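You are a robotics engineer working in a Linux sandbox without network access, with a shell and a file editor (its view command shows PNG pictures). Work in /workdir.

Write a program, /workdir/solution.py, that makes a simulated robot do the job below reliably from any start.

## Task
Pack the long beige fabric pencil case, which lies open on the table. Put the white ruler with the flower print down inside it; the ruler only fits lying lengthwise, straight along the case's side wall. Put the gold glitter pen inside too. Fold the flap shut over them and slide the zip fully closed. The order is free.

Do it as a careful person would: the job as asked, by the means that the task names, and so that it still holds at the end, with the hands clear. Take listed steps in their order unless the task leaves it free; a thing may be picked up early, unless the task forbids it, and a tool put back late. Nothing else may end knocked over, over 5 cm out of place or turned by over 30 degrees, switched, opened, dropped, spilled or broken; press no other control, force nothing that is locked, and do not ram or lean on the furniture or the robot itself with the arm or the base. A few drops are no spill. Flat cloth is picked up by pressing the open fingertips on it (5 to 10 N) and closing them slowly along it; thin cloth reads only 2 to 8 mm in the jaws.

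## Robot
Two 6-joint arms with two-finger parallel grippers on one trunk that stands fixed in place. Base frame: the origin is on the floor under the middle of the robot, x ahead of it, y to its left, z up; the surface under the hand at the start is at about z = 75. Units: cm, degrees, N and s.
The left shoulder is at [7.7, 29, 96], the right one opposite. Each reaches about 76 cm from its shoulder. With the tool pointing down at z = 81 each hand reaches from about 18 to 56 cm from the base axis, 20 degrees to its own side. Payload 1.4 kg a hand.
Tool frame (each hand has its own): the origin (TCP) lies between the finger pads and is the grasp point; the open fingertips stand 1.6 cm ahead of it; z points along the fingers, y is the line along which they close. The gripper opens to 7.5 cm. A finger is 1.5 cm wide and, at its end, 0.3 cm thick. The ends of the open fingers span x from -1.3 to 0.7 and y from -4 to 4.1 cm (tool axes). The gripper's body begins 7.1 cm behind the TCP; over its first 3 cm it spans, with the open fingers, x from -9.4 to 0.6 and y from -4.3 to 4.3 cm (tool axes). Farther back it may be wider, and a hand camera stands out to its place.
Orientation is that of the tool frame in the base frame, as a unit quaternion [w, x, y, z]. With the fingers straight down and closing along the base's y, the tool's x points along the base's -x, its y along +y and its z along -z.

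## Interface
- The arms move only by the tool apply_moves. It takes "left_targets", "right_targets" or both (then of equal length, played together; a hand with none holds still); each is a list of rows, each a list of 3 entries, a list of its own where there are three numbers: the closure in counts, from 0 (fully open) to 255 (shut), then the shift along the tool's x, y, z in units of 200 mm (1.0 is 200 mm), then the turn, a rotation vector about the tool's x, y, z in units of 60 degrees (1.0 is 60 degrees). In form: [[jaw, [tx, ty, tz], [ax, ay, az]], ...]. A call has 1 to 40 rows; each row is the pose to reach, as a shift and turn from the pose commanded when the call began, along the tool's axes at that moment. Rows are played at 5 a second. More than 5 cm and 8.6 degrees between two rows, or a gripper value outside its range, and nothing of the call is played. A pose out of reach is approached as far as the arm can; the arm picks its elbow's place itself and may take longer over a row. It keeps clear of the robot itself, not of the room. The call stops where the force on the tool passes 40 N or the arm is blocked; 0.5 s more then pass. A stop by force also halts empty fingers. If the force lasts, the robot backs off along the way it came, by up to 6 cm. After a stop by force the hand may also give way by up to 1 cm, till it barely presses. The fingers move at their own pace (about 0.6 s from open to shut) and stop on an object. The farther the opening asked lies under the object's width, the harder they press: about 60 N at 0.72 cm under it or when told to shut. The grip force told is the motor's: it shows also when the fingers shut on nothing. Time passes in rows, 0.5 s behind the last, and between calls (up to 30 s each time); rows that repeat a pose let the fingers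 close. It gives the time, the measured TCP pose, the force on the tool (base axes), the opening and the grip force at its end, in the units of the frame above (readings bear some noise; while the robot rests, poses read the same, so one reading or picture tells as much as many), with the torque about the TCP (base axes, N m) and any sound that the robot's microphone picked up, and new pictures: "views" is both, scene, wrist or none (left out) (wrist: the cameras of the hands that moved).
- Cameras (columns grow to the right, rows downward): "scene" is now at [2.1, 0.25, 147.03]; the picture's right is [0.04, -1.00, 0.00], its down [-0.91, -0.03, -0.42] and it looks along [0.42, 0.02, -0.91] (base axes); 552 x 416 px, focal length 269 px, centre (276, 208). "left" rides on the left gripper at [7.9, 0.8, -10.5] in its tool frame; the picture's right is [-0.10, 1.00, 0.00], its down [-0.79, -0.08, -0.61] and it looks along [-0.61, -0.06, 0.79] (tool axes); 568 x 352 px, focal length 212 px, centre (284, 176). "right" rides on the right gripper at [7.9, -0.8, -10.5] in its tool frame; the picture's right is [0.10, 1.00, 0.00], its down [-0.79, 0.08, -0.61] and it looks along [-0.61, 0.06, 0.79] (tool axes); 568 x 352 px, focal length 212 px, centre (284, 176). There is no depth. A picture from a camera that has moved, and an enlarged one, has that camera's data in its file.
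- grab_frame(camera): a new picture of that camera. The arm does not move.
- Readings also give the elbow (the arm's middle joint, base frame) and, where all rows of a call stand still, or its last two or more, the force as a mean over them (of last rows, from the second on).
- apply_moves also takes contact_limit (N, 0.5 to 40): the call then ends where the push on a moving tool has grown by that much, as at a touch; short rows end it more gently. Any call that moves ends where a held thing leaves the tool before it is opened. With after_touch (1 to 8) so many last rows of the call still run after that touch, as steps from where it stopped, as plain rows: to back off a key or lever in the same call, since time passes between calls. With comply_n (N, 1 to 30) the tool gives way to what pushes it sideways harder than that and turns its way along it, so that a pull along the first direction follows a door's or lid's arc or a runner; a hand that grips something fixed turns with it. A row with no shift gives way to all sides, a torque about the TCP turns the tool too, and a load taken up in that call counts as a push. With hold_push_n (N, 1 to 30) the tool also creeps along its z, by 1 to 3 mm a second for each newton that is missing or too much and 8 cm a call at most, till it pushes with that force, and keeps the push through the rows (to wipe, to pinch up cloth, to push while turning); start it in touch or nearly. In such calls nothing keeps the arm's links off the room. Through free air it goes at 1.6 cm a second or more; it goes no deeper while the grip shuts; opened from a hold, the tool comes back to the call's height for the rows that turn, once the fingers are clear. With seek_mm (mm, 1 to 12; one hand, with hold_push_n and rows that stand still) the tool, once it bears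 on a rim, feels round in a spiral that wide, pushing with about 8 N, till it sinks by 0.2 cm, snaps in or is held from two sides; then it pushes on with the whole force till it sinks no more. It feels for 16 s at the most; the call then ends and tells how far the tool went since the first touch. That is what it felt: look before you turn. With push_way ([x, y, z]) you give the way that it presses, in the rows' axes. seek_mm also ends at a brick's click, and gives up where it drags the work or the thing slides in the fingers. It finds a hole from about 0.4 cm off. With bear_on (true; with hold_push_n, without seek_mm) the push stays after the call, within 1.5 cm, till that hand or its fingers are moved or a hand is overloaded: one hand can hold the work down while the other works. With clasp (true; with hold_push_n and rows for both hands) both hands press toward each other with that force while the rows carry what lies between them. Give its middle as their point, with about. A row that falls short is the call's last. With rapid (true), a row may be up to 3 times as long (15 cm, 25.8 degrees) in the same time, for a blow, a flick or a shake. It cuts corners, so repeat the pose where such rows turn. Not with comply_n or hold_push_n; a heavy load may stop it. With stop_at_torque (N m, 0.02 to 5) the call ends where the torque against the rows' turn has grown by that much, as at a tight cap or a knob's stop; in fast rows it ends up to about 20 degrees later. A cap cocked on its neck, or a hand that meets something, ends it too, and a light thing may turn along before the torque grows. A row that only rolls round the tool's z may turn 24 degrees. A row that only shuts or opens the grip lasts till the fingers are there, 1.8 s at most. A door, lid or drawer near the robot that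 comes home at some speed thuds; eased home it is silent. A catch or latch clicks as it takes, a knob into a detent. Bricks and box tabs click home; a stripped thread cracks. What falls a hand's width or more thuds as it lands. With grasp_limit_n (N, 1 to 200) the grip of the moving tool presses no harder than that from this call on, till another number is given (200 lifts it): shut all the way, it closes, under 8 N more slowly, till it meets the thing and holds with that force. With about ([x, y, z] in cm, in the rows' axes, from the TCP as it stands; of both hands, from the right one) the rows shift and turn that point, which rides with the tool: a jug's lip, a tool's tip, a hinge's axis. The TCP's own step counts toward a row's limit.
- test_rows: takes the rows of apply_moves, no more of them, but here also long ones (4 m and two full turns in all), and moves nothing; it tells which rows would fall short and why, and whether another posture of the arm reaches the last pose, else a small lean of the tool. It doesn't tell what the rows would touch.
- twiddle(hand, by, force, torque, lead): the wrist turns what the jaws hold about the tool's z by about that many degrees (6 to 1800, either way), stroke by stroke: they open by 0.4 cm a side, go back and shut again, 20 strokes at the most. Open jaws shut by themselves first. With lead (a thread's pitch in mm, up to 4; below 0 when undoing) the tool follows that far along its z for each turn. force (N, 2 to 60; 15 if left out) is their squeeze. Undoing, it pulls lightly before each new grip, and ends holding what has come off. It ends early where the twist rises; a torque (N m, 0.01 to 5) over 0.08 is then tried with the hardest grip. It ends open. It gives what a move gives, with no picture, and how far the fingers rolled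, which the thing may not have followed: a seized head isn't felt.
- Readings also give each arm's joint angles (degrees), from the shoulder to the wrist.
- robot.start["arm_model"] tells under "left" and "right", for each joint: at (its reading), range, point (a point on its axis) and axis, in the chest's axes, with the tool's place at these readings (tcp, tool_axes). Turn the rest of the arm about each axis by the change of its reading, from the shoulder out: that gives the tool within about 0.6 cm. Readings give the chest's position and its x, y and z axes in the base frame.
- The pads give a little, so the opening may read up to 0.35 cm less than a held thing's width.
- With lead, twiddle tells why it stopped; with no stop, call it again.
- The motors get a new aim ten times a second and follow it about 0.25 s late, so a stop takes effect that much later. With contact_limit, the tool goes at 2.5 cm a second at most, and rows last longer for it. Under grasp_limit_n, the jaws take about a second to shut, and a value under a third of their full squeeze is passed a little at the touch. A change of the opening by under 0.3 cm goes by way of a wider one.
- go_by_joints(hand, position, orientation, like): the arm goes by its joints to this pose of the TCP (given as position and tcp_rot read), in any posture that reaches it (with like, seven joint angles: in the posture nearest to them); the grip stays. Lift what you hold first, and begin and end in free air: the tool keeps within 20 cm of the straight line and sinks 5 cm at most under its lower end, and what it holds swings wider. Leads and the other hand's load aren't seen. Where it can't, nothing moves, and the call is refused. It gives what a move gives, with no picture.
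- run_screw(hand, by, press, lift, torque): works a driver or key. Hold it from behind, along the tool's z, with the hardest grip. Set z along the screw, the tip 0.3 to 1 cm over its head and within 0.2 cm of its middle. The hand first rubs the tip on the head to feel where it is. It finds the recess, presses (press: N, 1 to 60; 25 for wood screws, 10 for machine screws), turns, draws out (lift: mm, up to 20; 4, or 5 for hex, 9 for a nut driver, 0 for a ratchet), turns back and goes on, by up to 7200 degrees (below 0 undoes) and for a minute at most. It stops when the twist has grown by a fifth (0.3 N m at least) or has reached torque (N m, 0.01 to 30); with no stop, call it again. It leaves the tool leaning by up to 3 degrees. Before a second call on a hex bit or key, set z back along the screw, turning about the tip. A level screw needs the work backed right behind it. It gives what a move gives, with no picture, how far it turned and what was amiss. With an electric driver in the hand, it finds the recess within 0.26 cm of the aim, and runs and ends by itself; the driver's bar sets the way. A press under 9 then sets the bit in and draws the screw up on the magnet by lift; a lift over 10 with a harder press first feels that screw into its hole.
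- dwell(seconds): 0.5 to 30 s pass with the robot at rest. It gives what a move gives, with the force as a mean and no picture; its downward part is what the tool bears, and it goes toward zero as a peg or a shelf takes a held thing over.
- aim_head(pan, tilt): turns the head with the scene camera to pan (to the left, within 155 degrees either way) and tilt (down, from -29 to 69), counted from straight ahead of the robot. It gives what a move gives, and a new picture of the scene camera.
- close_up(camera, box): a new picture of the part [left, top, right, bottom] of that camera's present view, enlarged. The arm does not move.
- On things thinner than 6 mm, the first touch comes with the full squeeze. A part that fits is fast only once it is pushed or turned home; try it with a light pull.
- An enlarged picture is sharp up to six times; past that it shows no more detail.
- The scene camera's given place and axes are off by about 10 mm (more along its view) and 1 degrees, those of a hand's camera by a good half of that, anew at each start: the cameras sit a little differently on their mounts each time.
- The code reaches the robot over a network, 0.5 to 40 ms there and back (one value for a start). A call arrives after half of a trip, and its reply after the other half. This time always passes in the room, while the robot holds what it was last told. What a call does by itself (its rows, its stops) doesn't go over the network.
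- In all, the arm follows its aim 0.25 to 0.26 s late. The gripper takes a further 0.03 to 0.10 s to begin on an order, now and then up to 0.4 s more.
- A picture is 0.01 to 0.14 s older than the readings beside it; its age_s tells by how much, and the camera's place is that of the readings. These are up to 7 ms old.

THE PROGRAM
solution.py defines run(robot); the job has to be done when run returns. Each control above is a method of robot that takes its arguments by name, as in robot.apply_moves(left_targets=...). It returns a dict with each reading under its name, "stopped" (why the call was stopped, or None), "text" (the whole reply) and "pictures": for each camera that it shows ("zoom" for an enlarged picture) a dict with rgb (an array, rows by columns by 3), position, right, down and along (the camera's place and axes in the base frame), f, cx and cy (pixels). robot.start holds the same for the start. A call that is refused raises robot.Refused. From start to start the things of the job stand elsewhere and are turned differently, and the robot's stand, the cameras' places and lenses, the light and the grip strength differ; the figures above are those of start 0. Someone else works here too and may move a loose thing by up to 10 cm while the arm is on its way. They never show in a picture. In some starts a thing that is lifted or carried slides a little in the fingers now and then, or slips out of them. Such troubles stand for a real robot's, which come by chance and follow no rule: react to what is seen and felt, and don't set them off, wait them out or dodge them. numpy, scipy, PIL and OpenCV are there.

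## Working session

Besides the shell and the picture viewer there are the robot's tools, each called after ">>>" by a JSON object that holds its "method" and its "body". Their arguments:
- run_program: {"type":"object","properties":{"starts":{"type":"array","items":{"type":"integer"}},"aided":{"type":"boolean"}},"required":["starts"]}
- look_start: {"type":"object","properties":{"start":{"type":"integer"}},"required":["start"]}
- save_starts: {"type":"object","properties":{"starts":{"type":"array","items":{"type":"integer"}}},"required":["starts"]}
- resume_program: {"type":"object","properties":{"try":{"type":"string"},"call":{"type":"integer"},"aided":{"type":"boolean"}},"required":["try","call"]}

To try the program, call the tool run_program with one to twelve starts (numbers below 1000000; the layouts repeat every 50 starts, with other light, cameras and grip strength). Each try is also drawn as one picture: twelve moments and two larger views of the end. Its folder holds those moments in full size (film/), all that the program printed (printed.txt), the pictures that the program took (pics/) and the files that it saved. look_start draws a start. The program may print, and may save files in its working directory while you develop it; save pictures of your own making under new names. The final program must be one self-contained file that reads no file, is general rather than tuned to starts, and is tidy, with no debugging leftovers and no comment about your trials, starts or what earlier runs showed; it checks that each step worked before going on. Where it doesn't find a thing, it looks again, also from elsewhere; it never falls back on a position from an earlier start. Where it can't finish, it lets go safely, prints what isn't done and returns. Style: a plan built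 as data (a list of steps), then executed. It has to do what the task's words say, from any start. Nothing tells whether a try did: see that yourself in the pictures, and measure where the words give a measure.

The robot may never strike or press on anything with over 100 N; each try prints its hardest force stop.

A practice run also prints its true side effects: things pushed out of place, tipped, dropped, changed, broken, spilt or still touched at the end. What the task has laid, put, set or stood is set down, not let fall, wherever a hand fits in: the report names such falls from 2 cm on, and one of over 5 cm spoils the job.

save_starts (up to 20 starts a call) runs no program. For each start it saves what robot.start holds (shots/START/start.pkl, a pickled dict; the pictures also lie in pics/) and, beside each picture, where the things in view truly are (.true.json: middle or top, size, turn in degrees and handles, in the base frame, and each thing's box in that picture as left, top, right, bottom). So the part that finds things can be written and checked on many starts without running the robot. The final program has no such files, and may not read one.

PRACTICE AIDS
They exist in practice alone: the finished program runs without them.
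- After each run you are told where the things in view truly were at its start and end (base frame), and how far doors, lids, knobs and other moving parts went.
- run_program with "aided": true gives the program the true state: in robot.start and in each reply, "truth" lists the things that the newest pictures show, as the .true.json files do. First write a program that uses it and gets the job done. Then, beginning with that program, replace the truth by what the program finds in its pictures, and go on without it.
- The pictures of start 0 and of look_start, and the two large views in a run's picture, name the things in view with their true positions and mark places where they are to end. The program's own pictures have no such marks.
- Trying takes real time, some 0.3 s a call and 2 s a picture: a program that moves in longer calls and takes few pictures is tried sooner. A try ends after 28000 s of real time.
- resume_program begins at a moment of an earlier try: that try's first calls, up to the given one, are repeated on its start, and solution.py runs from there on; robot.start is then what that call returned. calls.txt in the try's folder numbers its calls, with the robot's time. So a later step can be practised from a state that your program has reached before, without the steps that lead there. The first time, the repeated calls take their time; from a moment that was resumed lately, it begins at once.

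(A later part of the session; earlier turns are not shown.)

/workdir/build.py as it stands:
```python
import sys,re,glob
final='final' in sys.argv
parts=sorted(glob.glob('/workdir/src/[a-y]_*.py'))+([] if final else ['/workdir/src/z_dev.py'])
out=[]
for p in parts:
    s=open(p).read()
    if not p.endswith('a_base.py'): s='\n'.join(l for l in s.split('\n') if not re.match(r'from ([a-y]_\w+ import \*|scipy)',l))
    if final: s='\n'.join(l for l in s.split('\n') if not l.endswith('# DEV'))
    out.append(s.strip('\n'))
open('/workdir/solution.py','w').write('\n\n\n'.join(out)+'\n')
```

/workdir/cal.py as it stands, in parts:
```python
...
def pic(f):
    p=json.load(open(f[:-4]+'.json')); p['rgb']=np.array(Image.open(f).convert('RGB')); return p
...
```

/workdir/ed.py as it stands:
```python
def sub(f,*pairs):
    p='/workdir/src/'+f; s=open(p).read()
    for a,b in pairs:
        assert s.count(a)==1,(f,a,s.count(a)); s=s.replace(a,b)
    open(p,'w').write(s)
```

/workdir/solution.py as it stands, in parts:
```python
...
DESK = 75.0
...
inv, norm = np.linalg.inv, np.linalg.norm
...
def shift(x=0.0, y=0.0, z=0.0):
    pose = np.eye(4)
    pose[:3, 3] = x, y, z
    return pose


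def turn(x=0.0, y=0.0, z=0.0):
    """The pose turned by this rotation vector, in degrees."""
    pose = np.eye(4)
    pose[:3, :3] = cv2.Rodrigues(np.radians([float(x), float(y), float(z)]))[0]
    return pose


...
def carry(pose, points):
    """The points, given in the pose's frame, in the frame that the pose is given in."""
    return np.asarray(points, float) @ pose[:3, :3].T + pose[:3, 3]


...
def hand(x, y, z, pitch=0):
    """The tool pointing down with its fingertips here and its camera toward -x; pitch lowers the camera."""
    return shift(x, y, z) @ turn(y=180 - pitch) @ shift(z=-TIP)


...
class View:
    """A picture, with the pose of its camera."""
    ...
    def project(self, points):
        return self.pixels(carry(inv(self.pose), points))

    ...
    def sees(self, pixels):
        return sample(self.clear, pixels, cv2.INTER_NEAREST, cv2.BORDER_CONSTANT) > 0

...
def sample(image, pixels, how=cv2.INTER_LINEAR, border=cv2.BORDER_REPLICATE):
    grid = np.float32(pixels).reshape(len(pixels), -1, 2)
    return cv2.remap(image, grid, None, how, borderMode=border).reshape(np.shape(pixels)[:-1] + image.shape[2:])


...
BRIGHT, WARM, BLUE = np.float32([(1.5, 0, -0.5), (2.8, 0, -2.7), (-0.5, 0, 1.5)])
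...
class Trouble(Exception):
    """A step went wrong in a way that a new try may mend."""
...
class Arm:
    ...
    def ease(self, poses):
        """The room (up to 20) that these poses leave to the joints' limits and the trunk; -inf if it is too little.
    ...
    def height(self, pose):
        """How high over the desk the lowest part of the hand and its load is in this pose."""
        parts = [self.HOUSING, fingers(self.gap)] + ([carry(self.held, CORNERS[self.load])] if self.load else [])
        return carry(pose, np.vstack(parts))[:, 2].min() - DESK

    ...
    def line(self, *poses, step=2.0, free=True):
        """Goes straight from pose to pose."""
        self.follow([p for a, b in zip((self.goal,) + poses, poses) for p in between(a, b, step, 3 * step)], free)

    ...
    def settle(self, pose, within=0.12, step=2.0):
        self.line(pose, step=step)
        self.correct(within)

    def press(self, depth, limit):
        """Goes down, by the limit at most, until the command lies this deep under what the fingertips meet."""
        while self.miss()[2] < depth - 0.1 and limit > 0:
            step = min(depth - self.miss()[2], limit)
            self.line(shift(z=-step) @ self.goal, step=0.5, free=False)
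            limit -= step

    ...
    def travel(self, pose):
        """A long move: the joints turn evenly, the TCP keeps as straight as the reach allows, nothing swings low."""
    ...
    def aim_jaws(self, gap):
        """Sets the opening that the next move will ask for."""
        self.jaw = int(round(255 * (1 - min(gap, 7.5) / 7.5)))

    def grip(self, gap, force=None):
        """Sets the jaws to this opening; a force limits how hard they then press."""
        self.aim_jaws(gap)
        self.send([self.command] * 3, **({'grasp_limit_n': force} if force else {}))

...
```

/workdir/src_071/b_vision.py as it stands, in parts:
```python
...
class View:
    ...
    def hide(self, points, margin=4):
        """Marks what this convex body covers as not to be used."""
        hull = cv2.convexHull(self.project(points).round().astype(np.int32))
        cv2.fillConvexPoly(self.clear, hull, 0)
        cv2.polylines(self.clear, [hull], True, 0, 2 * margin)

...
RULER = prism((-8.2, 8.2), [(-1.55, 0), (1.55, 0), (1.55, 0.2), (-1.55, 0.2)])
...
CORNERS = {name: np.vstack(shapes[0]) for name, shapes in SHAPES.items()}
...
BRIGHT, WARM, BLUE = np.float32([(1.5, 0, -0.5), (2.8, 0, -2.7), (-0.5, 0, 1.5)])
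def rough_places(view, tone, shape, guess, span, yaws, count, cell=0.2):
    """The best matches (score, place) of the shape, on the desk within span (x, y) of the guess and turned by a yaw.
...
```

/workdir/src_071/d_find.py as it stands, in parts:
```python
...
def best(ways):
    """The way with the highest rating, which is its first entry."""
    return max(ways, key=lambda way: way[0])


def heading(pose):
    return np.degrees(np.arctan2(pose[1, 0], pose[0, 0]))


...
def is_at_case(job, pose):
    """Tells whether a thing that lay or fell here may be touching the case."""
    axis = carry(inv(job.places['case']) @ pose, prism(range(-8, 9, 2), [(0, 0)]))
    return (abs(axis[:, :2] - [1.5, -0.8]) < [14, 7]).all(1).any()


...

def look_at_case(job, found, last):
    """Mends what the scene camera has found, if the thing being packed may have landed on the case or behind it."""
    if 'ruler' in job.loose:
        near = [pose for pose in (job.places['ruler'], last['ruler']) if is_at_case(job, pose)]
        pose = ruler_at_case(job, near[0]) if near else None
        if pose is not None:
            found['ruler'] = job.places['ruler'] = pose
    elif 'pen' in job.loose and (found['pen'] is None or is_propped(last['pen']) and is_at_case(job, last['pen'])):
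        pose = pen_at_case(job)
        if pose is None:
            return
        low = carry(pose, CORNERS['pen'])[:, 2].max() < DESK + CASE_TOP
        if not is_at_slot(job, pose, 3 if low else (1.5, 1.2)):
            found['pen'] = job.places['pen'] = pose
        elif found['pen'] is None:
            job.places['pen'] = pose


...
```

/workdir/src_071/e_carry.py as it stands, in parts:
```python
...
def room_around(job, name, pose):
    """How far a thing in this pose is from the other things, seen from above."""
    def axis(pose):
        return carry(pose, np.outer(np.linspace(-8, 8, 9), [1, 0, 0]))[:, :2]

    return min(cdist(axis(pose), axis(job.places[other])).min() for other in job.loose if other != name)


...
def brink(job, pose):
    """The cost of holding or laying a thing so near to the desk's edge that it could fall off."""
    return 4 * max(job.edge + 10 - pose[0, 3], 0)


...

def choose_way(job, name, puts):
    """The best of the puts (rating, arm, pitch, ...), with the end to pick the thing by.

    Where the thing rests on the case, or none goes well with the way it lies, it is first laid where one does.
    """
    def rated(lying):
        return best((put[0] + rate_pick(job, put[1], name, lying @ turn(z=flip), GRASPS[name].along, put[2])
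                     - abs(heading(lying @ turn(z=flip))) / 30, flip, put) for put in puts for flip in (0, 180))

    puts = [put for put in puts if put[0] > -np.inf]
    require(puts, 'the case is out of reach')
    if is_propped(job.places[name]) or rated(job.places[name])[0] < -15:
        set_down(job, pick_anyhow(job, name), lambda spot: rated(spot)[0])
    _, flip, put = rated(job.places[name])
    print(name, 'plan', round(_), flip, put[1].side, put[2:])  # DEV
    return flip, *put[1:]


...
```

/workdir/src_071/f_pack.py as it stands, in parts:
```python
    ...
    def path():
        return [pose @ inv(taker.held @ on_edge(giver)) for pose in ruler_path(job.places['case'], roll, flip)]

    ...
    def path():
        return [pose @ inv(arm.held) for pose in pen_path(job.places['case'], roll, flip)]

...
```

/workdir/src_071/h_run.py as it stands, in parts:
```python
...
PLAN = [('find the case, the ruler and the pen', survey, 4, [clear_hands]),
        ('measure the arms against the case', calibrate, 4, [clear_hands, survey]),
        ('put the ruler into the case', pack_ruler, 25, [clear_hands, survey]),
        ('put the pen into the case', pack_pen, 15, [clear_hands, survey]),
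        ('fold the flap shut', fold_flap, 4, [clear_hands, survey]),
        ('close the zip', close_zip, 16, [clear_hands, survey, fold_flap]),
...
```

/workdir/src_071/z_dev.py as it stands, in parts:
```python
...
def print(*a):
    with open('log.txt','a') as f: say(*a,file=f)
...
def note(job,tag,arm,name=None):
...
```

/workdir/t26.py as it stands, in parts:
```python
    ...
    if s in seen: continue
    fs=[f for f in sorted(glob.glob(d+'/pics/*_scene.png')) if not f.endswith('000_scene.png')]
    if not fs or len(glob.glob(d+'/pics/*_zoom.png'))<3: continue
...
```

View /workdir/m.png

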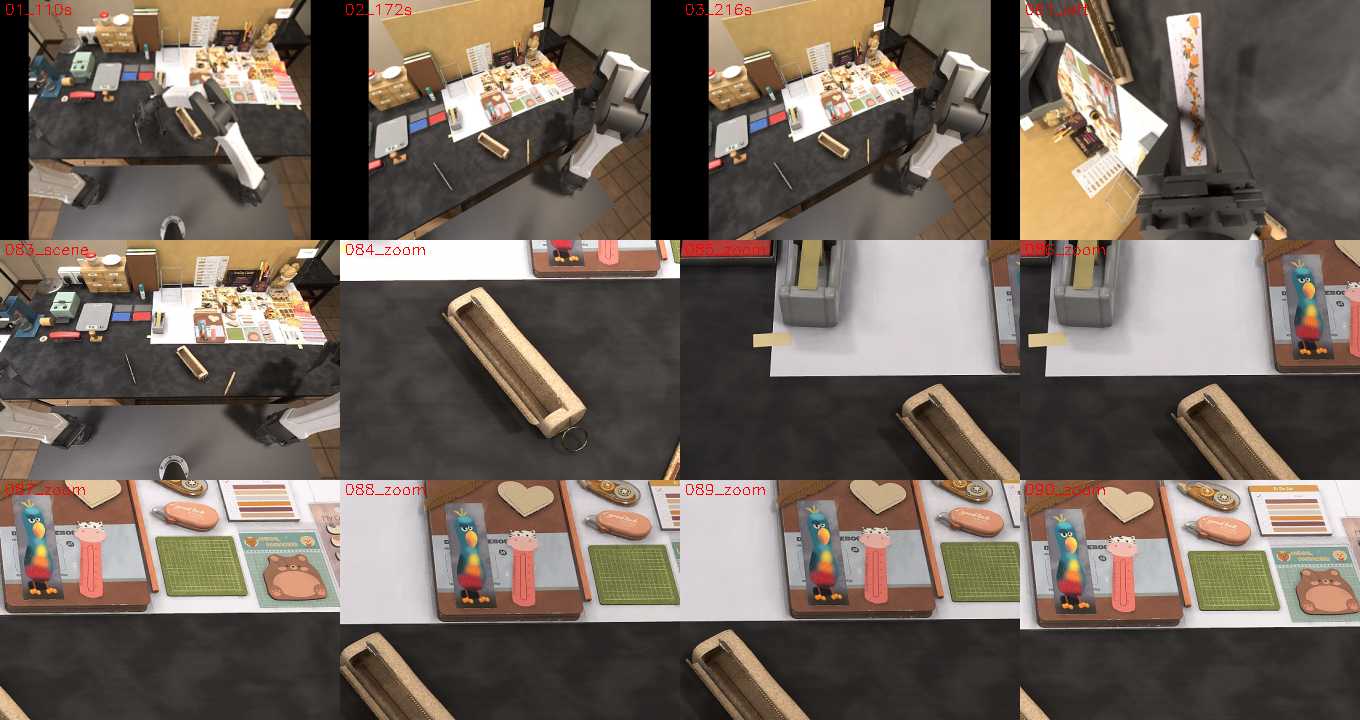

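```bash
cd /workdir; sed -n '/def holds/,/^$/p;/def press/,/^$/p;/def grip/,/^$/p;/def height/,/^$/p' src/c_arm.py; sed -n '/^def hand(/,/^$/p' src/a_base.py; grep -n -E "^(RULER|SHAPES|CORNERS|BRIGHT)" src/*.py; python - <<'E'
import glob,cv2,numpy as np,os
A=[cv2.resize(cv2.imread(f)[100:300,170:400],(450,391),interpolation=cv2.INTER_CUBIC) for f in ('runs/071_start1610/pics/051_left.png' if os.path.exists('runs/071_start1610/pics/051_left.png') else sorted(glob.glob('runs/071_start1610/pics/0[56]*_left.png'))[-1],sorted(glob.glob('runs/070_start1610/pics/05*_left.png'))[-1],'runs/070_start1610/pics/103_left.png')]
d='runs/071_start1634'
fs=sorted(glob.glob(d+'/pics/*.png'),key=lambda f:int(os.path.basename(f).split('_')[0]))
k=[i for i,f in enumerate(fs) if 'scene' in f][2]
H=[f for f in fs[k:] if 'left' in f or 'right' in f][:6]
B=[]
for f in H:
    im=cv2.imread(f)[:290,60:510].copy(); cv2.putText(im,'1634 '+os.path.basename(f)[:-4],(4,14),0,.5,(0,0,255),1); B.append(im)
im=np.vstack([np.hstack(A),np.hstack(B[:3]),np.hstack(B[3:])]); cv2.imwrite('m.png',np.uint8(255*(im/255)**.65))
E
```

```text
    def holds(self):
        return self.load is not None and abs(self.gap - self.width) < min(0.4, 0.6 * self.width)

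    def height(self, pose):
        """How high over the desk the lowest part of the hand and its load is in this pose."""
        parts = [self.HOUSING, fingers(self.gap)] + ([carry(self.held, CORNERS[self.load])] if self.load else [])
        return carry(pose, np.vstack(parts))[:, 2].min() - DESK

    def press(self, depth, limit):
        """Goes down, by the limit at most, until the command lies this deep under what the fingertips meet."""
        while self.miss()[2] < depth - 0.1 and limit > 0:
            step = min(depth - self.miss()[2], limit)
            self.line(shift(z=-step) @ self.goal, step=0.5, free=False)
            limit -= step

    def grip(self, gap, force=None):
        """Sets the jaws to this opening; a force limits how hard they then press."""
        self.aim_jaws(gap)
        self.send([self.command] * 3, **({'grasp_limit_n': force} if force else {}))

def hand(x, y, z, pitch=0):
    """The tool pointing down with its fingertips here and its camera toward -x; pitch lowers the camera."""
    return shift(x, y, z) @ turn(y=180 - pitch) @ shift(z=-TIP)
src/b_vision.py:210:RULER = prism((-8.2, 8.2), [(-1.55, 0), (1.55, 0), (1.55, 0.2), (-1.55, 0.2)])
src/b_vision.py:215:SHAPES = {'case': [OPEN_CASE, SHUT_CASE], 'ruler': [[RULER]], 'pen': [[BARREL, PEN_ENDS]]}
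src/b_vision.py:216:CORNERS = {name: np.vstack(shapes[0]) for name, shapes in SHAPES.items()}
src/b_vision.py:218:BRIGHT, WARM, BLUE = np.float32([(1.5, 0, -0.5), (2.8, 0, -2.7), (-0.5, 0, 1.5)])
src/f_pack.py:7:RULER_ROLLS = ((-18, 0), (-10, 2), (-28, 5), (10, 2))
```

View /workdir/m.png

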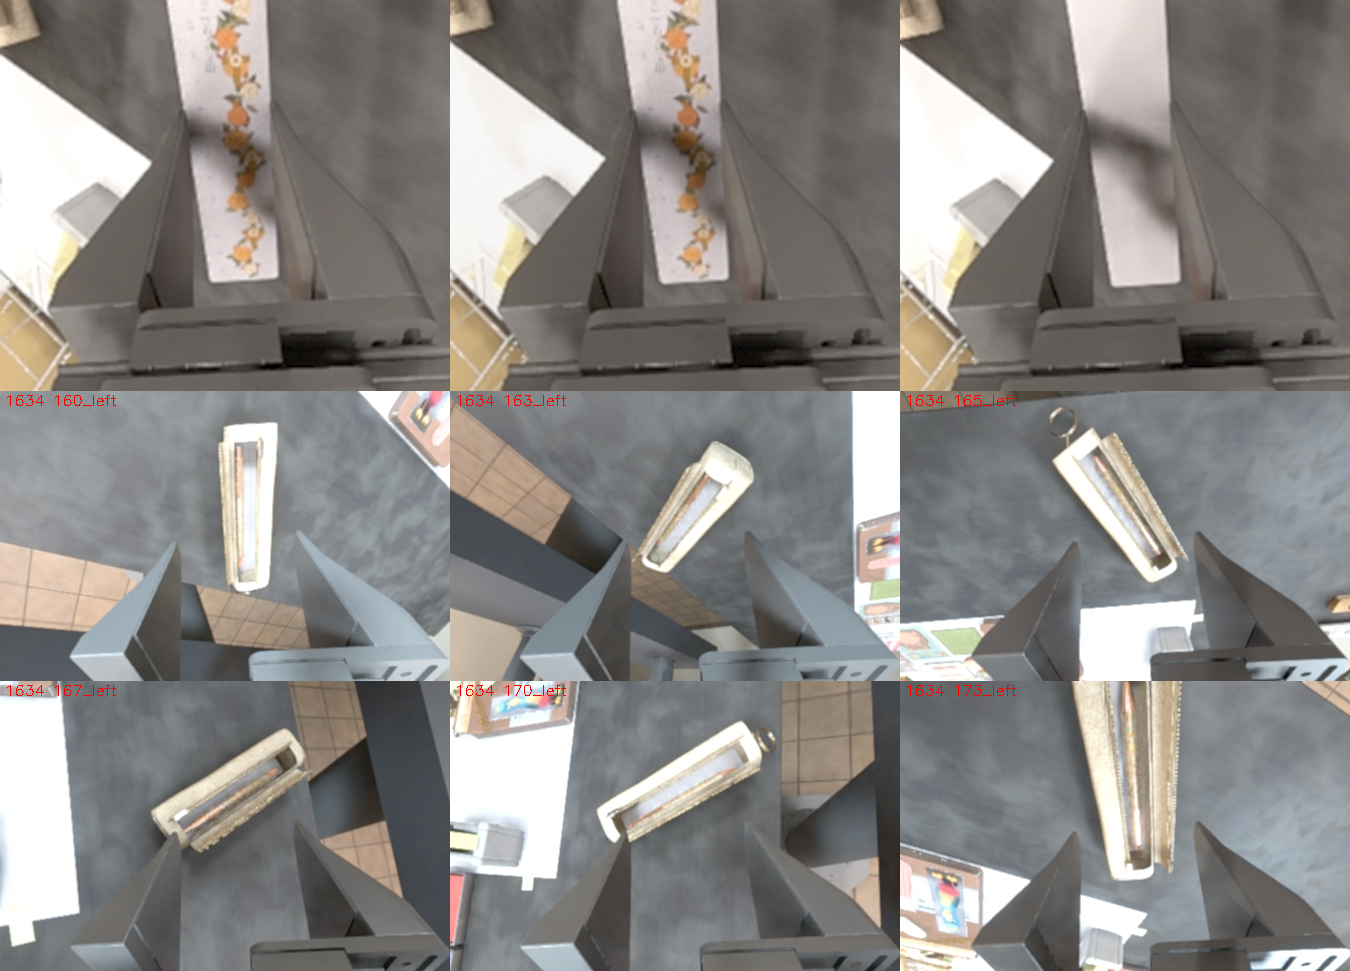

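```bash
cd /workdir; python - <<'E'
from ed import sub
sub('d_find.py',('''def look_at_case(job, found, last):
''','''def ruler_on_edge(job):
    """The ruler's place if it has landed on its long edge, which shows as a new, thin, white streak; or None."""
    first, now = job.scenes[0], View(job.robot.aim_head(pan=0, tilt=62)['pictures']['scene'])
    grid = np.mgrid[-20:20:0.2, -20:20:0.2, 0:1][..., 0].T + [*job.places['ruler'][:2, 3], DESK + 1.6]
    pixels = first.project(carry(inv(job.scene_error), grid))
    before, after = (sample(view.soft, pixels) @ BLUE for view in (first, now))
    whiter = after - np.where(first.sees(pixels), before, np.median(before)) > 30
    count, labels = cv2.connectedComponents(np.uint8(whiter))
    for label in range(1, count):
        middle, sides, angle = cv2.minAreaRect(np.float32(grid[labels == label, :2]))
        pose = shift(*middle, DESK) @ turn(z=angle + 90 * np.argmax(sides))
        if 14 < max(sides) < 19 and min(sides) < 3 and not is_at_case(job, pose):
            return pose
    return None


def look_at_case(job, found, last):
'''))
sub('e_carry.py',('''def choose_way(job, name, puts):
''','''def tip_ruler_over(job):
    """If the ruler stands on its edge, nudges it with the shut fingers so that it lies flat again."""
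    def rated(arm, flip, side):
        path = [standing @ turn(z=flip) @ hand(0, side * y, z) for y, z in ((-3, 8), (-3, 1.8), (2, 1.8), (2, 8))]
        return arm.ease(path) - brink(job, path[-1]), arm, path

    standing = ruler_on_edge(job)
    print('standing', standing is not None and (standing[:2, 3], heading(standing)))  # DEV
    if standing is not None:
        rating, arm, path = best(rated(*way) for way in itertools.product(job.arms, (0, 180), (1, -1)))
        if rating > -np.inf:
            arm.aim_jaws(0)
            arm.travel(path[0])
            arm.settle(path[1])
            arm.line(*path[2:], step=1.0)


def choose_way(job, name, puts):
'''))
sub('h_run.py',("pack_ruler, 25, [clear_hands, survey]","pack_ruler, 25, [clear_hands, tip_ruler_over, survey]"))
E
cat > t110.py <<'E'
from cal import *
import types
for d in ['runs/071_start1610']+sorted(glob.glob('runs/0[67]*_start*')):
    fs=sorted(glob.glob(d+'/pics/*_scene.png'),key=lambda f:int(os.path.basename(f).split('_')[0]))[1:]
    if len(fs)<2: continue
    p0=pic(fs[0]); out=[]
    for f in fs[1:7]:
        p=pic(f)
        if norm(np.subtract(p['along'],p0['along']))>.05: continue
        for y in (-18,18):
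            j=types.SimpleNamespace(scenes=[View(p0)],scene_error=np.eye(4),places={'ruler':shift(42,y,75),'case':shift(0,200,75)},robot=types.SimpleNamespace(aim_head=lambda **k:{'pictures':{'scene':p}}))
            r=ruler_on_edge(j)
            if r is not None: out.append((os.path.basename(f)[:3],r[:2,3].round(1).tolist(),round(heading(r))))
    if out: print(d,out[:3])
E
timeout 60 python t110.py
python build.py; cat >> solution.py <<'E'

_put_in=put_in; ONCE=[]
def put_in(job, arm, path, gaps, lean):
    if ONCE: return _put_in(job, arm, path, gaps, lean)
    ONCE.append(1)
    rng=np.random.default_rng(int(abs(job.home[0,3])*1000))
    sg=min((90,-90),key=lambda l:(turn(x=l)@inv(arm.held))[2,2])
    for _ in range(5000):
        spot=shift(rng.uniform(job.edge+11,48),rng.uniform(-30,30),DESK)@turn(z=rng.uniform(-90,90))
        pose=spot@turn(x=sg)@inv(arm.held); pose=shift(z=-arm.height(pose))@pose
        if arm.ease([pose,shift(z=7)@pose])>10 and room_around(job,'ruler',spot)>10: break
    arm.travel(shift(z=7)@pose); arm.settle(shift(z=.6)@pose); arm.press(.4,2.5)
    arm.load,job.places['ruler']=None,spot
    arm.grip(.5); arm.grip(3); arm.line(shift(z=9)@pose,step=1.0); note(job,'stood',arm,'ruler')
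    raise Trouble('stood')
del PLAN[3:-1]
E
python -c "import solution"
```

```text
runs/060_start1411 [('110', [50.9, -9.9], 173)]
runs/060_start1423 [('111', [48.8, 4.1], 14)]
runs/061_start1416 [('263', [34.2, 5.7], 149), ('406', [34.6, 4.9], 152), ('447', [34.5, 4.6], 153)]
runs/064_start1416 [('118', [34.8, 5.9], 150), ('143', [34.8, 5.9], 149), ('220', [34.7, 5.8], 152)]
runs/065_start1406 [('169', [38.5, -5.8], 87), ('212', [38.6, -5.8], 87)]
runs/065_start1416 [('195', [35.0, 6.2], 148)]
runs/065_start1426 [('400', [49.0, 11.5], 82)]
runs/067_start1533 [('111', [48.7, -3.5], 162), ('166', [48.9, -4.6], 162)]
runs/068_start1426 [('432', [43.6, 8.5], 80), ('497', [43.7, 8.3], 81), ('584', [43.7, 8.9], 79)]
runs/068_start1542 [('300', [35.0, -6.4], 160)]
runs/069_start1636 [('110', [52.7, 5.8], 176)]
runs/069_start1641 [('107', [55.1, 6.0], 86)]
runs/070_start1614 [('099', [45.0, 7.7], 61), ('238', [46.1, 7.8], 62)]
runs/071_start1617 [('130', [41.2, -22.4], 88)]
runs/071_start1624 [('234', [50.6, -5.6], 20), ('260', [50.6, -5.6], 20)]
runs/071_start1625 [('101', [38.1, 1.0], 153)]
```

```bash
cd /workdir; cat > t111.py <<'E'
from cal import *
import types
d='runs/071_start1610'; p0,p=pic(d+'/pics/004_scene.png'),pic(d+'/pics/083_scene.png')
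v=View(p0); s,g=rough_places(v,BRIGHT,[RULER],shift(33,22,75),(5,5),np.arange(0,180,4),1,.3)[0]; v.hide(carry(g,CORNERS['ruler']),1)
j=types.SimpleNamespace(scenes=[v],scene_error=np.eye(4),places={'ruler':shift(37,18,75),'case':shift(39.4,-9.3,75)@turn(z=-148)},robot=types.SimpleNamespace(aim_head=lambda **k:{'pictures':{'scene':p}}))
r=ruler_on_edge(j); print(r is not None and (r[:2,3],heading(r)))
grid = np.mgrid[-20:20:0.2, -20:20:0.2, 0:1][..., 0].T + [37,18, DESK + 1.6]; px=v.project(grid)
b,a=(sample(w.soft,px)@BLUE for w in (v,View(p))); gain=a-np.where(v.sees(px),b,np.median(b))
for th in (15,20,25,30):
    n,l=cv2.connectedComponents(np.uint8(gain>th)); print(th,[np.round(cv2.minAreaRect(np.float32(grid[l==k,:2]))[1],1) for k in range(1,n) if (l==k).sum()>30],gain.max())
E
python t111.py
```

```text
(array([35.7 , 18.29]), np.float64(21.317903518676758))
15 [array([17. ,  0.8])] 108.69709
20 [array([17. ,  0.7])] 108.69709
25 [array([16.8,  0.7])] 108.69709
30 [array([16.6,  0.7])] 108.69709
```

>>> {"method": "run_program", "body": {"starts": [1700,1704,1712,1718,1721,1727], "aided": true}}

```text
start 1700: the program ran to its end; ended at 257 s after 197 calls; force stops 0; side effects: none; picture: runs/072_start1700/film.png
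truly, at the start (base frame, cm): floral ruler middle [36.7, 27.3, 75.1], turned -14.0 degrees; pencil case top [33.3, 1.5, 75.3], turned -76.0 degrees; glitter pen middle [46.1, -27.7, 75.6], turned 6.0 degrees; pencil case flap middle [30.2, 0.7, 78.9], turned to 110.0 degrees (shut 0.0, open 110.0); pencil case zip middle [31.5, 8.9, 79.5], slid to 16.0 (shut 0.0, open 16.0); key ring middle [35.6, -9.4, 76.9], turned to -0.2 degrees (shut -5.0, open 110.0); pencil case middle [33.3, 1.5, 77.0], turned -76.0 degrees; zebra bookmark middle [58.3, -17.2, 76.5], turned -90.0 degrees; bird bookmark middle [60.2, -11.6, 76.5], turned -90.0 degrees; wrapped notebook middle [62.4, -15.1, 75.8], turned -90.0 degrees; wrapped craft mat middle [58.1, -28.9, 75.1], turned -91.0 degrees; tape dispenser middle [66.0, 11.5, 78.6], turned -4.0 degrees; pencil middle [64.2, -23.4, 75.4], turned -180.0 degrees; bear sticky note pack middle [57.6, -38.0, 75.2], turned -90.0 degrees; heart corner bookmark middle [68.1, -18.6, 76.6], turned -90.0 degrees; rubber stamp middle [55.0, 44.0, 78.9], turned -90.0 degrees
truly, at the end (base frame, cm): floral ruler middle [33.7, 1.4, 75.4], turned -166.0 degrees; glitter pen middle [46.1, -27.7, 75.6], turned 6.0 degrees; pen button middle [38.8, -28.5, 75.5], slid to -0.0 (shut 0.0, open 0.4); rubber stamp middle [55.0, 44.0, 78.9], turned -90.0 degrees; stapler arm middle [55.5, 58.8, 79.1], turned to -0.0 degrees (shut 0.0, open 9.0); stapler middle [55.5, 59.0, 76.6], turned -84.0 degrees; clear sticky note pack middle [56.7, -58.0, 75.2], turned -90.0 degrees; bear sticky note pack middle [57.6, -38.0, 75.2], turned -90.0 degrees; cat index tab pack middle [59.6, -45.7, 75.2], turned -89.0 degrees
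truly, parts that move: pencil case flap turns from 0 (shut) to 110 (open) degrees: 110 at the start, 110 to 110 on the way, 110 at the end; pencil case zip slides from 0 (shut) to 160 (open) mm: 160 at the start, 160 to 160 on the way, 160 at the end; key ring turns from -5 (shut) to 110 (open) degrees: -0.2 at the start, -0.3 to -0.2 on the way, -0.3 at the end; stapler arm turns from 0 (shut) to 9 (open) degrees: -0 at the start, -0 to -0 on the way, -0 at the end; pen button slides from 0 (shut) to 4 (open) mm: -0 at the start, -0 to -0 on the way, -0 at the end; letter scale tare button slides from 0 (shut) to 2 (open) mm: -0 at the start, -0 to -0 on the way, -0 at the end
[113] pack_ruler: stood
[162] pack_ruler: the ruler has turned over

start 1704: the program ran to its end; ended at 249 s after 187 calls; force stops 0; side effects: none; picture: runs/072_start1704/film.png
truly, at the start (base frame, cm): floral ruler middle [29.7, 19.5, 75.1], turned 79.0 degrees; pencil case top [41.5, -11.4, 75.3], turned 45.0 degrees; glitter pen middle [35.9, -28.4, 75.6], turned 124.0 degrees; pencil case flap middle [43.8, -13.6, 78.9], turned to 110.0 degrees (shut 0.0, open 110.0); pencil case zip middle [36.2, -16.8, 79.5], slid to 16.0 (shut 0.0, open 16.0); pencil case middle [41.5, -11.4, 77.0], turned 45.0 degrees; key ring middle [49.5, -3.7, 76.9], turned to -0.2 degrees (shut -5.0, open 110.0); zebra bookmark middle [58.3, -22.2, 76.5], turned -90.0 degrees; wrapped craft mat middle [58.1, -33.9, 75.1], turned -91.0 degrees; bird bookmark middle [60.2, -16.6, 76.5], turned -90.0 degrees; bear sticky note pack middle [57.6, -43.0, 75.2], turned -90.0 degrees; wrapped notebook middle [62.4, -20.1, 75.8], turned -90.0 degrees; pencil middle [64.2, -28.4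, 75.4], turned -180.0 degrees; tape dispenser middle [66.0, 6.5, 78.6], turned -4.0 degrees
truly, at the end (base frame, cm): floral ruler middle [41.1, -11.0, 75.4], turned 134.0 degrees; pencil case top [41.6, -11.2, 75.3], turned 44.0 degrees; glitter pen middle [35.9, -28.4, 75.6], turned 124.0 degrees; pencil case flap middle [43.8, -13.5, 78.9], turned to 110.0 degrees (shut 0.0, open 110.0); pencil case zip middle [36.1, -16.4, 79.5], slid to 16.0 (shut 0.0, open 16.0); pen button middle [40.0, -34.5, 75.5], slid to -0.0 (shut 0.0, open 0.4); rubber stamp middle [55.0, 39.0, 78.9], turned -90.0 degrees
truly, parts that move: pencil case flap turns from 0 (shut) to 110 (open) degrees: 110 at the start, 110 to 110 on the way, 110 at the end; pencil case zip slides from 0 (shut) to 160 (open) mm: 160 at the start, 160 to 160 on the way, 160 at the end; key ring turns from -5 (shut) to 110 (open) degrees: -0.2 at the start, -0.4 to -0.2 on the way, -0.4 at the end; stapler arm turns from 0 (shut) to 9 (open) degrees: -0 at the start, -0 to -0 on the way, -0 at the end; pen button slides from 0 (shut) to 4 (open) mm: -0 at the start, -0 to -0 on the way, -0 at the end; letter scale tare button slides from 0 (shut) to 2 (open) mm: -0 at the start, -0 to -0 on the way, -0 at the end
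[110] pack_ruler: stood
[171] pack_ruler: the left arm stopped short: stopped in row 12 (left hand): the held thing left the tool; the command

start 1712: the program ran to its end; ended at 261 s after 184 calls; force stops 0; side effects: none; picture: runs/072_start1712/film.png
truly, at the start (base frame, cm): floral ruler middle [40.7, 25.4, 75.1], turned 121.0 degrees; pencil case top [39.6, 2.6, 75.3], turned -122.0 degrees; glitter pen middle [26.3, -6.5, 75.6], turned 88.0 degrees; pencil case flap middle [36.9, 4.3, 78.9], turned to 110.0 degrees (shut 0.0, open 110.0); key ring middle [33.4, -6.6, 76.9], turned to -0.2 degrees (shut -5.0, open 110.0); pen button middle [26.1, -13.9, 75.5], slid to -0.0 (shut 0.0, open 0.4); pencil case middle [39.6, 2.6, 77.0], turned -122.0 degrees; zebra bookmark middle [58.3, -12.2, 76.5], turned -90.0 degrees; bird bookmark middle [60.2, -6.6, 76.5], turned -90.0 degrees; wrapped craft mat middle [58.1, -23.9, 75.1], turned -91.0 degrees; wrapped notebook middle [62.4, -10.1, 75.8], turned -90.0 degrees; pencil middle [64.2, -18.4, 75.4], turned -180.0 degrees; bear sticky note pack middle [57.6, -33.0, 75.2], turned -90.0 degrees; glue tape roller middle [64.8, -23.3, 75.7], turned -90.0 degrees; heart corner bookmark middle [68.1, -13.6, 76.6], turned -90.0 degrees; tape dispenser middle [66.0, 16.5, 78.6], turned -4.0 degrees
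truly, at the end (base frame, cm): floral ruler middle [38.8, 3.3, 76.6], turned 148.0 degrees; pencil case top [39.6, 2.6, 75.3], turned -122.0 degrees; glitter pen middle [26.3, -6.5, 75.6], turned 88.0 degrees; pencil case flap middle [36.9, 4.3, 78.9], turned to 110.0 degrees (shut 0.0, open 110.0); pen button middle [26.1, -13.9, 75.5], slid to -0.0 (shut 0.0, open 0.4); stapler middle [55.5, 64.0, 76.6], turned -84.0 degrees; clear sticky note pack middle [56.7, -53.0, 75.2], turned -90.0 degrees
truly, parts that move: pencil case flap turns from 0 (shut) to 110 (open) degrees: 110 at the start, 110 to 110 on the way, 110 at the end; key ring turns from -5 (shut) to 110 (open) degrees: -0.2 at the start, -0.3 to -0.2 on the way, -0.3 at the end; pen button slides from 0 (shut) to 4 (open) mm: -0 at the start, -0 to -0 on the way, -0 at the end; stapler arm turns from 0 (shut) to 9 (open) degrees: -0 at the start, -0 to -0 on the way, -0 at the end; pencil case zip slides from 0 (shut) to 160 (open) mm: 160 at the start, 160 to 160 on the way, 160 at the end; letter scale tare button slides from 0 (shut) to 2 (open) mm: -0 at the start, -0 to -0 on the way, -0 at the end
[111] pack_ruler: stood
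[168] pack_ruler: the ruler has turned over

start 1718: the program ran to its end; ended at 258 s after 198 calls; force stops 0; side effects: none; picture: runs/072_start1718/film.png
truly, at the start (base frame, cm): floral ruler middle [37.6, 21.3, 75.1], turned -79.0 degrees; pencil case top [51.9, -10.2, 75.3], turned -86.0 degrees; glitter pen middle [43.3, -9.3, 75.6], turned 91.0 degrees; pencil case flap middle [48.7, -10.5, 78.9], turned to 110.0 degrees (shut 0.0, open 110.0); key ring middle [52.4, -21.3, 76.9], turned to -0.2 degrees (shut -5.0, open 110.0); pencil case middle [51.9, -10.2, 77.0], turned -86.0 degrees; rubber stamp middle [60.0, 39.0, 78.9], turned -90.0 degrees; stapler arm middle [60.5, 53.8, 79.1], turned to -0.0 degrees (shut 0.0, open 9.0); zebra bookmark middle [63.3, -22.2, 76.5], turned -90.0 degrees; stapler middle [60.5, 54.0, 76.6], turned -84.0 degrees; bird bookmark middle [65.2, -16.6, 76.5], turned -90.0 degrees; wrapped notebook middle [67.4, -20.1, 75.8], turned -90.0 degrees; wrapped craft mat middle [63.1, -33.9, 75.1], turned -91.0 degrees
truly, at the end (base frame, cm): floral ruler middle [51.6, -10.6, 75.4], turned -175.0 degrees; pencil case top [52.0, -10.3, 75.3], turned -85.0 degrees; glitter pen middle [43.3, -9.3, 75.6], turned 91.0 degrees; pencil case flap middle [48.8, -10.6, 78.9], turned to 110.0 degrees (shut 0.0, open 110.0); pencil case zip middle [51.4, -2.7, 79.5], slid to 16.0 (shut 0.0, open 16.0); pen button middle [43.5, -16.7, 75.5], slid to -0.0 (shut 0.0, open 0.4)
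truly, parts that move: pencil case flap turns from 0 (shut) to 110 (open) degrees: 110 at the start, 110 to 110 on the way, 110 at the end; key ring turns from -5 (shut) to 110 (open) degrees: -0.2 at the start, -0.4 to -0.2 on the way, -0.4 at the end; stapler arm turns from 0 (shut) to 9 (open) degrees: -0 at the start, -0 to -0 on the way, -0 at the end; pencil case zip slides from 0 (shut) to 160 (open) mm: 160 at the start, 160 to 160 on the way, 160 at the end; pen button slides from 0 (shut) to 4 (open) mm: -0 at the start, -0 to -0 on the way, -0 at the end; top pedestal drawer slides from 0 (shut) to 455 (open) mm: 0 at the start, 0 to 0 on the way, 0 at the end; letter scale tare button slides from 0 (shut) to 2 (open) mm: -0 at the start, -0 to -0 on the way, -0 at the end
[103] pack_ruler: the second hand missed the ruler
[168] pack_ruler: stood

start 1721: the program ran to its end; ended at 254 s after 198 calls; force stops 0; side effects: none; picture: runs/072_start1721/film.png
truly, at the start (base frame, cm): floral ruler middle [35.8, 31.1, 75.1], turned 6.0 degrees; pencil case top [44.0, 5.8, 75.3], turned -52.0 degrees; glitter pen middle [33.9, -0.4, 75.6], turned -96.0 degrees; pencil case flap middle [41.5, 3.8, 78.9], turned to 110.0 degrees (shut 0.0, open 110.0); pencil case zip middle [39.3, 11.8, 79.5], slid to 16.0 (shut 0.0, open 16.0); pencil case middle [44.0, 5.8, 77.0], turned -52.0 degrees; key ring middle [50.6, -3.1, 76.9], turned to -0.2 degrees (shut -5.0, open 110.0); zebra bookmark middle [63.3, -12.2, 76.5], turned -90.0 degrees; tape dispenser middle [71.0, 16.5, 78.6], turned -4.0 degrees; rubber stamp middle [60.0, 49.0, 78.9], turned -90.0 degrees; bird bookmark middle [65.2, -6.6, 76.5], turned -90.0 degrees
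truly, at the end (base frame, cm): floral ruler middle [44.5, 6.2, 75.4], turned -144.0 degrees; pencil case top [44.1, 6.0, 75.3], turned -53.0 degrees; glitter pen middle [33.9, -0.4, 75.6], turned -96.0 degrees; pencil case flap middle [41.6, 4.1, 78.9], turned to 110.0 degrees (shut 0.0, open 110.0); pencil case zip middle [39.7, 12.1, 79.5], slid to 16.0 (shut 0.0, open 16.0); clear sticky note pack middle [61.7, -53.0, 75.2], turned -90.0 degrees
truly, parts that move: pencil case flap turns from 0 (shut) to 110 (open) degrees: 110 at the start, 110 to 110 on the way, 110 at the end; pencil case zip slides from 0 (shut) to 160 (open) mm: 160 at the start, 160 to 160 on the way, 160 at the end; key ring turns from -5 (shut) to 110 (open) degrees: -0.2 at the start, -0.5 to -0.2 on the way, -0.5 at the end; pen button slides from 0 (shut) to 4 (open) mm: -0 at the start, -0 to -0 on the way, -0 at the end; letter scale tare button slides from 0 (shut) to 2 (open) mm: -0 at the start, -0 to -0 on the way, -0 at the end; stapler arm turns from 0 (shut) to 9 (open) degrees: -0 at the start, -0 to -0 on the way, -0 at the end
[120] pack_ruler: stood
[165] pack_ruler: the ruler has turned over

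start 1727: the program ran to its end; ended at 298 s after 227 calls; force stops 0; side effects: none; picture: runs/072_start1727/film.png
truly, at the start (base frame, cm): floral ruler middle [39.9, 33.2, 75.1], turned -92.0 degrees; pencil case top [52.5, -5.5, 75.3], turned 89.0 degrees; glitter pen middle [39.0, 0.8, 75.6], turned -162.0 degrees; pencil case flap middle [55.7, -5.6, 78.9], turned to 110.0 degrees (shut 0.0, open 110.0); key ring middle [53.1, 5.6, 76.9], turned to -0.2 degrees (shut -5.0, open 110.0); pencil case middle [52.5, -5.5, 77.0], turned 89.0 degrees; bird bookmark middle [65.2, -6.6, 76.5], turned -90.0 degrees; zebra bookmark middle [63.3, -12.2, 76.5], turned -90.0 degrees; tape dispenser middle [71.0, 16.5, 78.6], turned -4.0 degrees
truly, at the end (base frame, cm): floral ruler middle [52.3, -5.6, 75.4], turned 179.0 degrees; pencil case top [52.4, -5.5, 75.3], turned 89.0 degrees; glitter pen middle [39.0, 0.8, 75.6], turned -162.0 degrees; pencil case flap middle [55.6, -5.5, 78.9], turned to 110.0 degrees (shut 0.0, open 110.0); pencil case zip middle [52.2, -13.0, 79.5], slid to 16.0 (shut 0.0, open 16.0)
truly, parts that move: pencil case flap turns from 0 (shut) to 110 (open) degrees: 110 at the start, 110 to 110 on the way, 110 at the end; key ring turns from -5 (shut) to 110 (open) degrees: -0.2 at the start, -0.4 to -0.2 on the way, -0.4 at the end; pencil case zip slides from 0 (shut) to 160 (open) mm: 160 at the start, 160 to 160 on the way, 160 at the end; pen button slides from 0 (shut) to 4 (open) mm: -0 at the start, -0 to -0 on the way, -0 at the end; stapler arm turns from 0 (shut) to 9 (open) degrees: -0 at the start, -0 to -0 on the way, -0 at the end
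[118] pack_ruler: stood
[164] pack_ruler: the ruler has turned over
```

```bash
cd /workdir; python build.py final; python tidy.py; awk 'length>120' solution.py; grep -c DEV solution.py; cp solution.py final_073.py; wc solution.py; diff final_071.py final_073.py
```

```text
used once: ['run']
undefined: set()
0
 1626 10454 79565 solution.py
825a826,841
> def ruler_on_edge(job):
>     """The ruler's place if it has landed on its long edge, which shows as a new, thin, white streak; or None."""
>     first, now = job.scenes[0], View(job.robot.aim_head(pan=0, tilt=62)['pictures']['scene'])
>     grid = np.mgrid[-20:20:0.2, -20:20:0.2, 0:1][..., 0].T + [*job.places['ruler'][:2, 3], DESK + 1.6]
>     pixels = first.project(carry(inv(job.scene_error), grid))
>     before, after = (sample(view.soft, pixels) @ BLUE for view in (first, now))
>     whiter = after - np.where(first.sees(pixels), before, np.median(before)) > 30
>     count, labels = cv2.connectedComponents(np.uint8(whiter))
>     for label in range(1, count):
>         middle, sides, angle = cv2.minAreaRect(np.float32(grid[labels == label, :2]))
>         pose = shift(*middle, DESK) @ turn(z=angle + 90 * np.argmax(sides))
>         if 14 < max(sides) < 19 and min(sides) < 3 and not is_at_case(job, pose):
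>             return pose
>     return None
> 
> 
1097a1114,1129
> def tip_ruler_over(job):
>     """If the ruler stands on its edge, nudges it with the shut fingers so that it lies flat again."""
>     def rated(arm, flip, side):
>         path = [standing @ turn(z=flip) @ hand(0, side * y, z) for y, z in ((-3, 8), (-3, 1.8), (2, 1.8), (2, 8))]
>         return arm.ease(path) - brink(job, path[-1]), arm, path
> 
>     standing = ruler_on_edge(job)
>     if standing is not None:
>         rating, arm, path = best(rated(*way) for way in itertools.product(job.arms, (0, 180), (1, -1)))
>         if rating > -np.inf:
>             arm.aim_jaws(0)
>             arm.travel(path[0])
>             arm.settle(path[1])
>             arm.line(*path[2:], step=1.0)
> 
> 
1567c1599
<         ('put the ruler into the case', pack_ruler, 25, [clear_hands, survey]),
---
>         ('put the ruler into the case', pack_ruler, 25, [clear_hands, tip_ruler_over, survey]),
```

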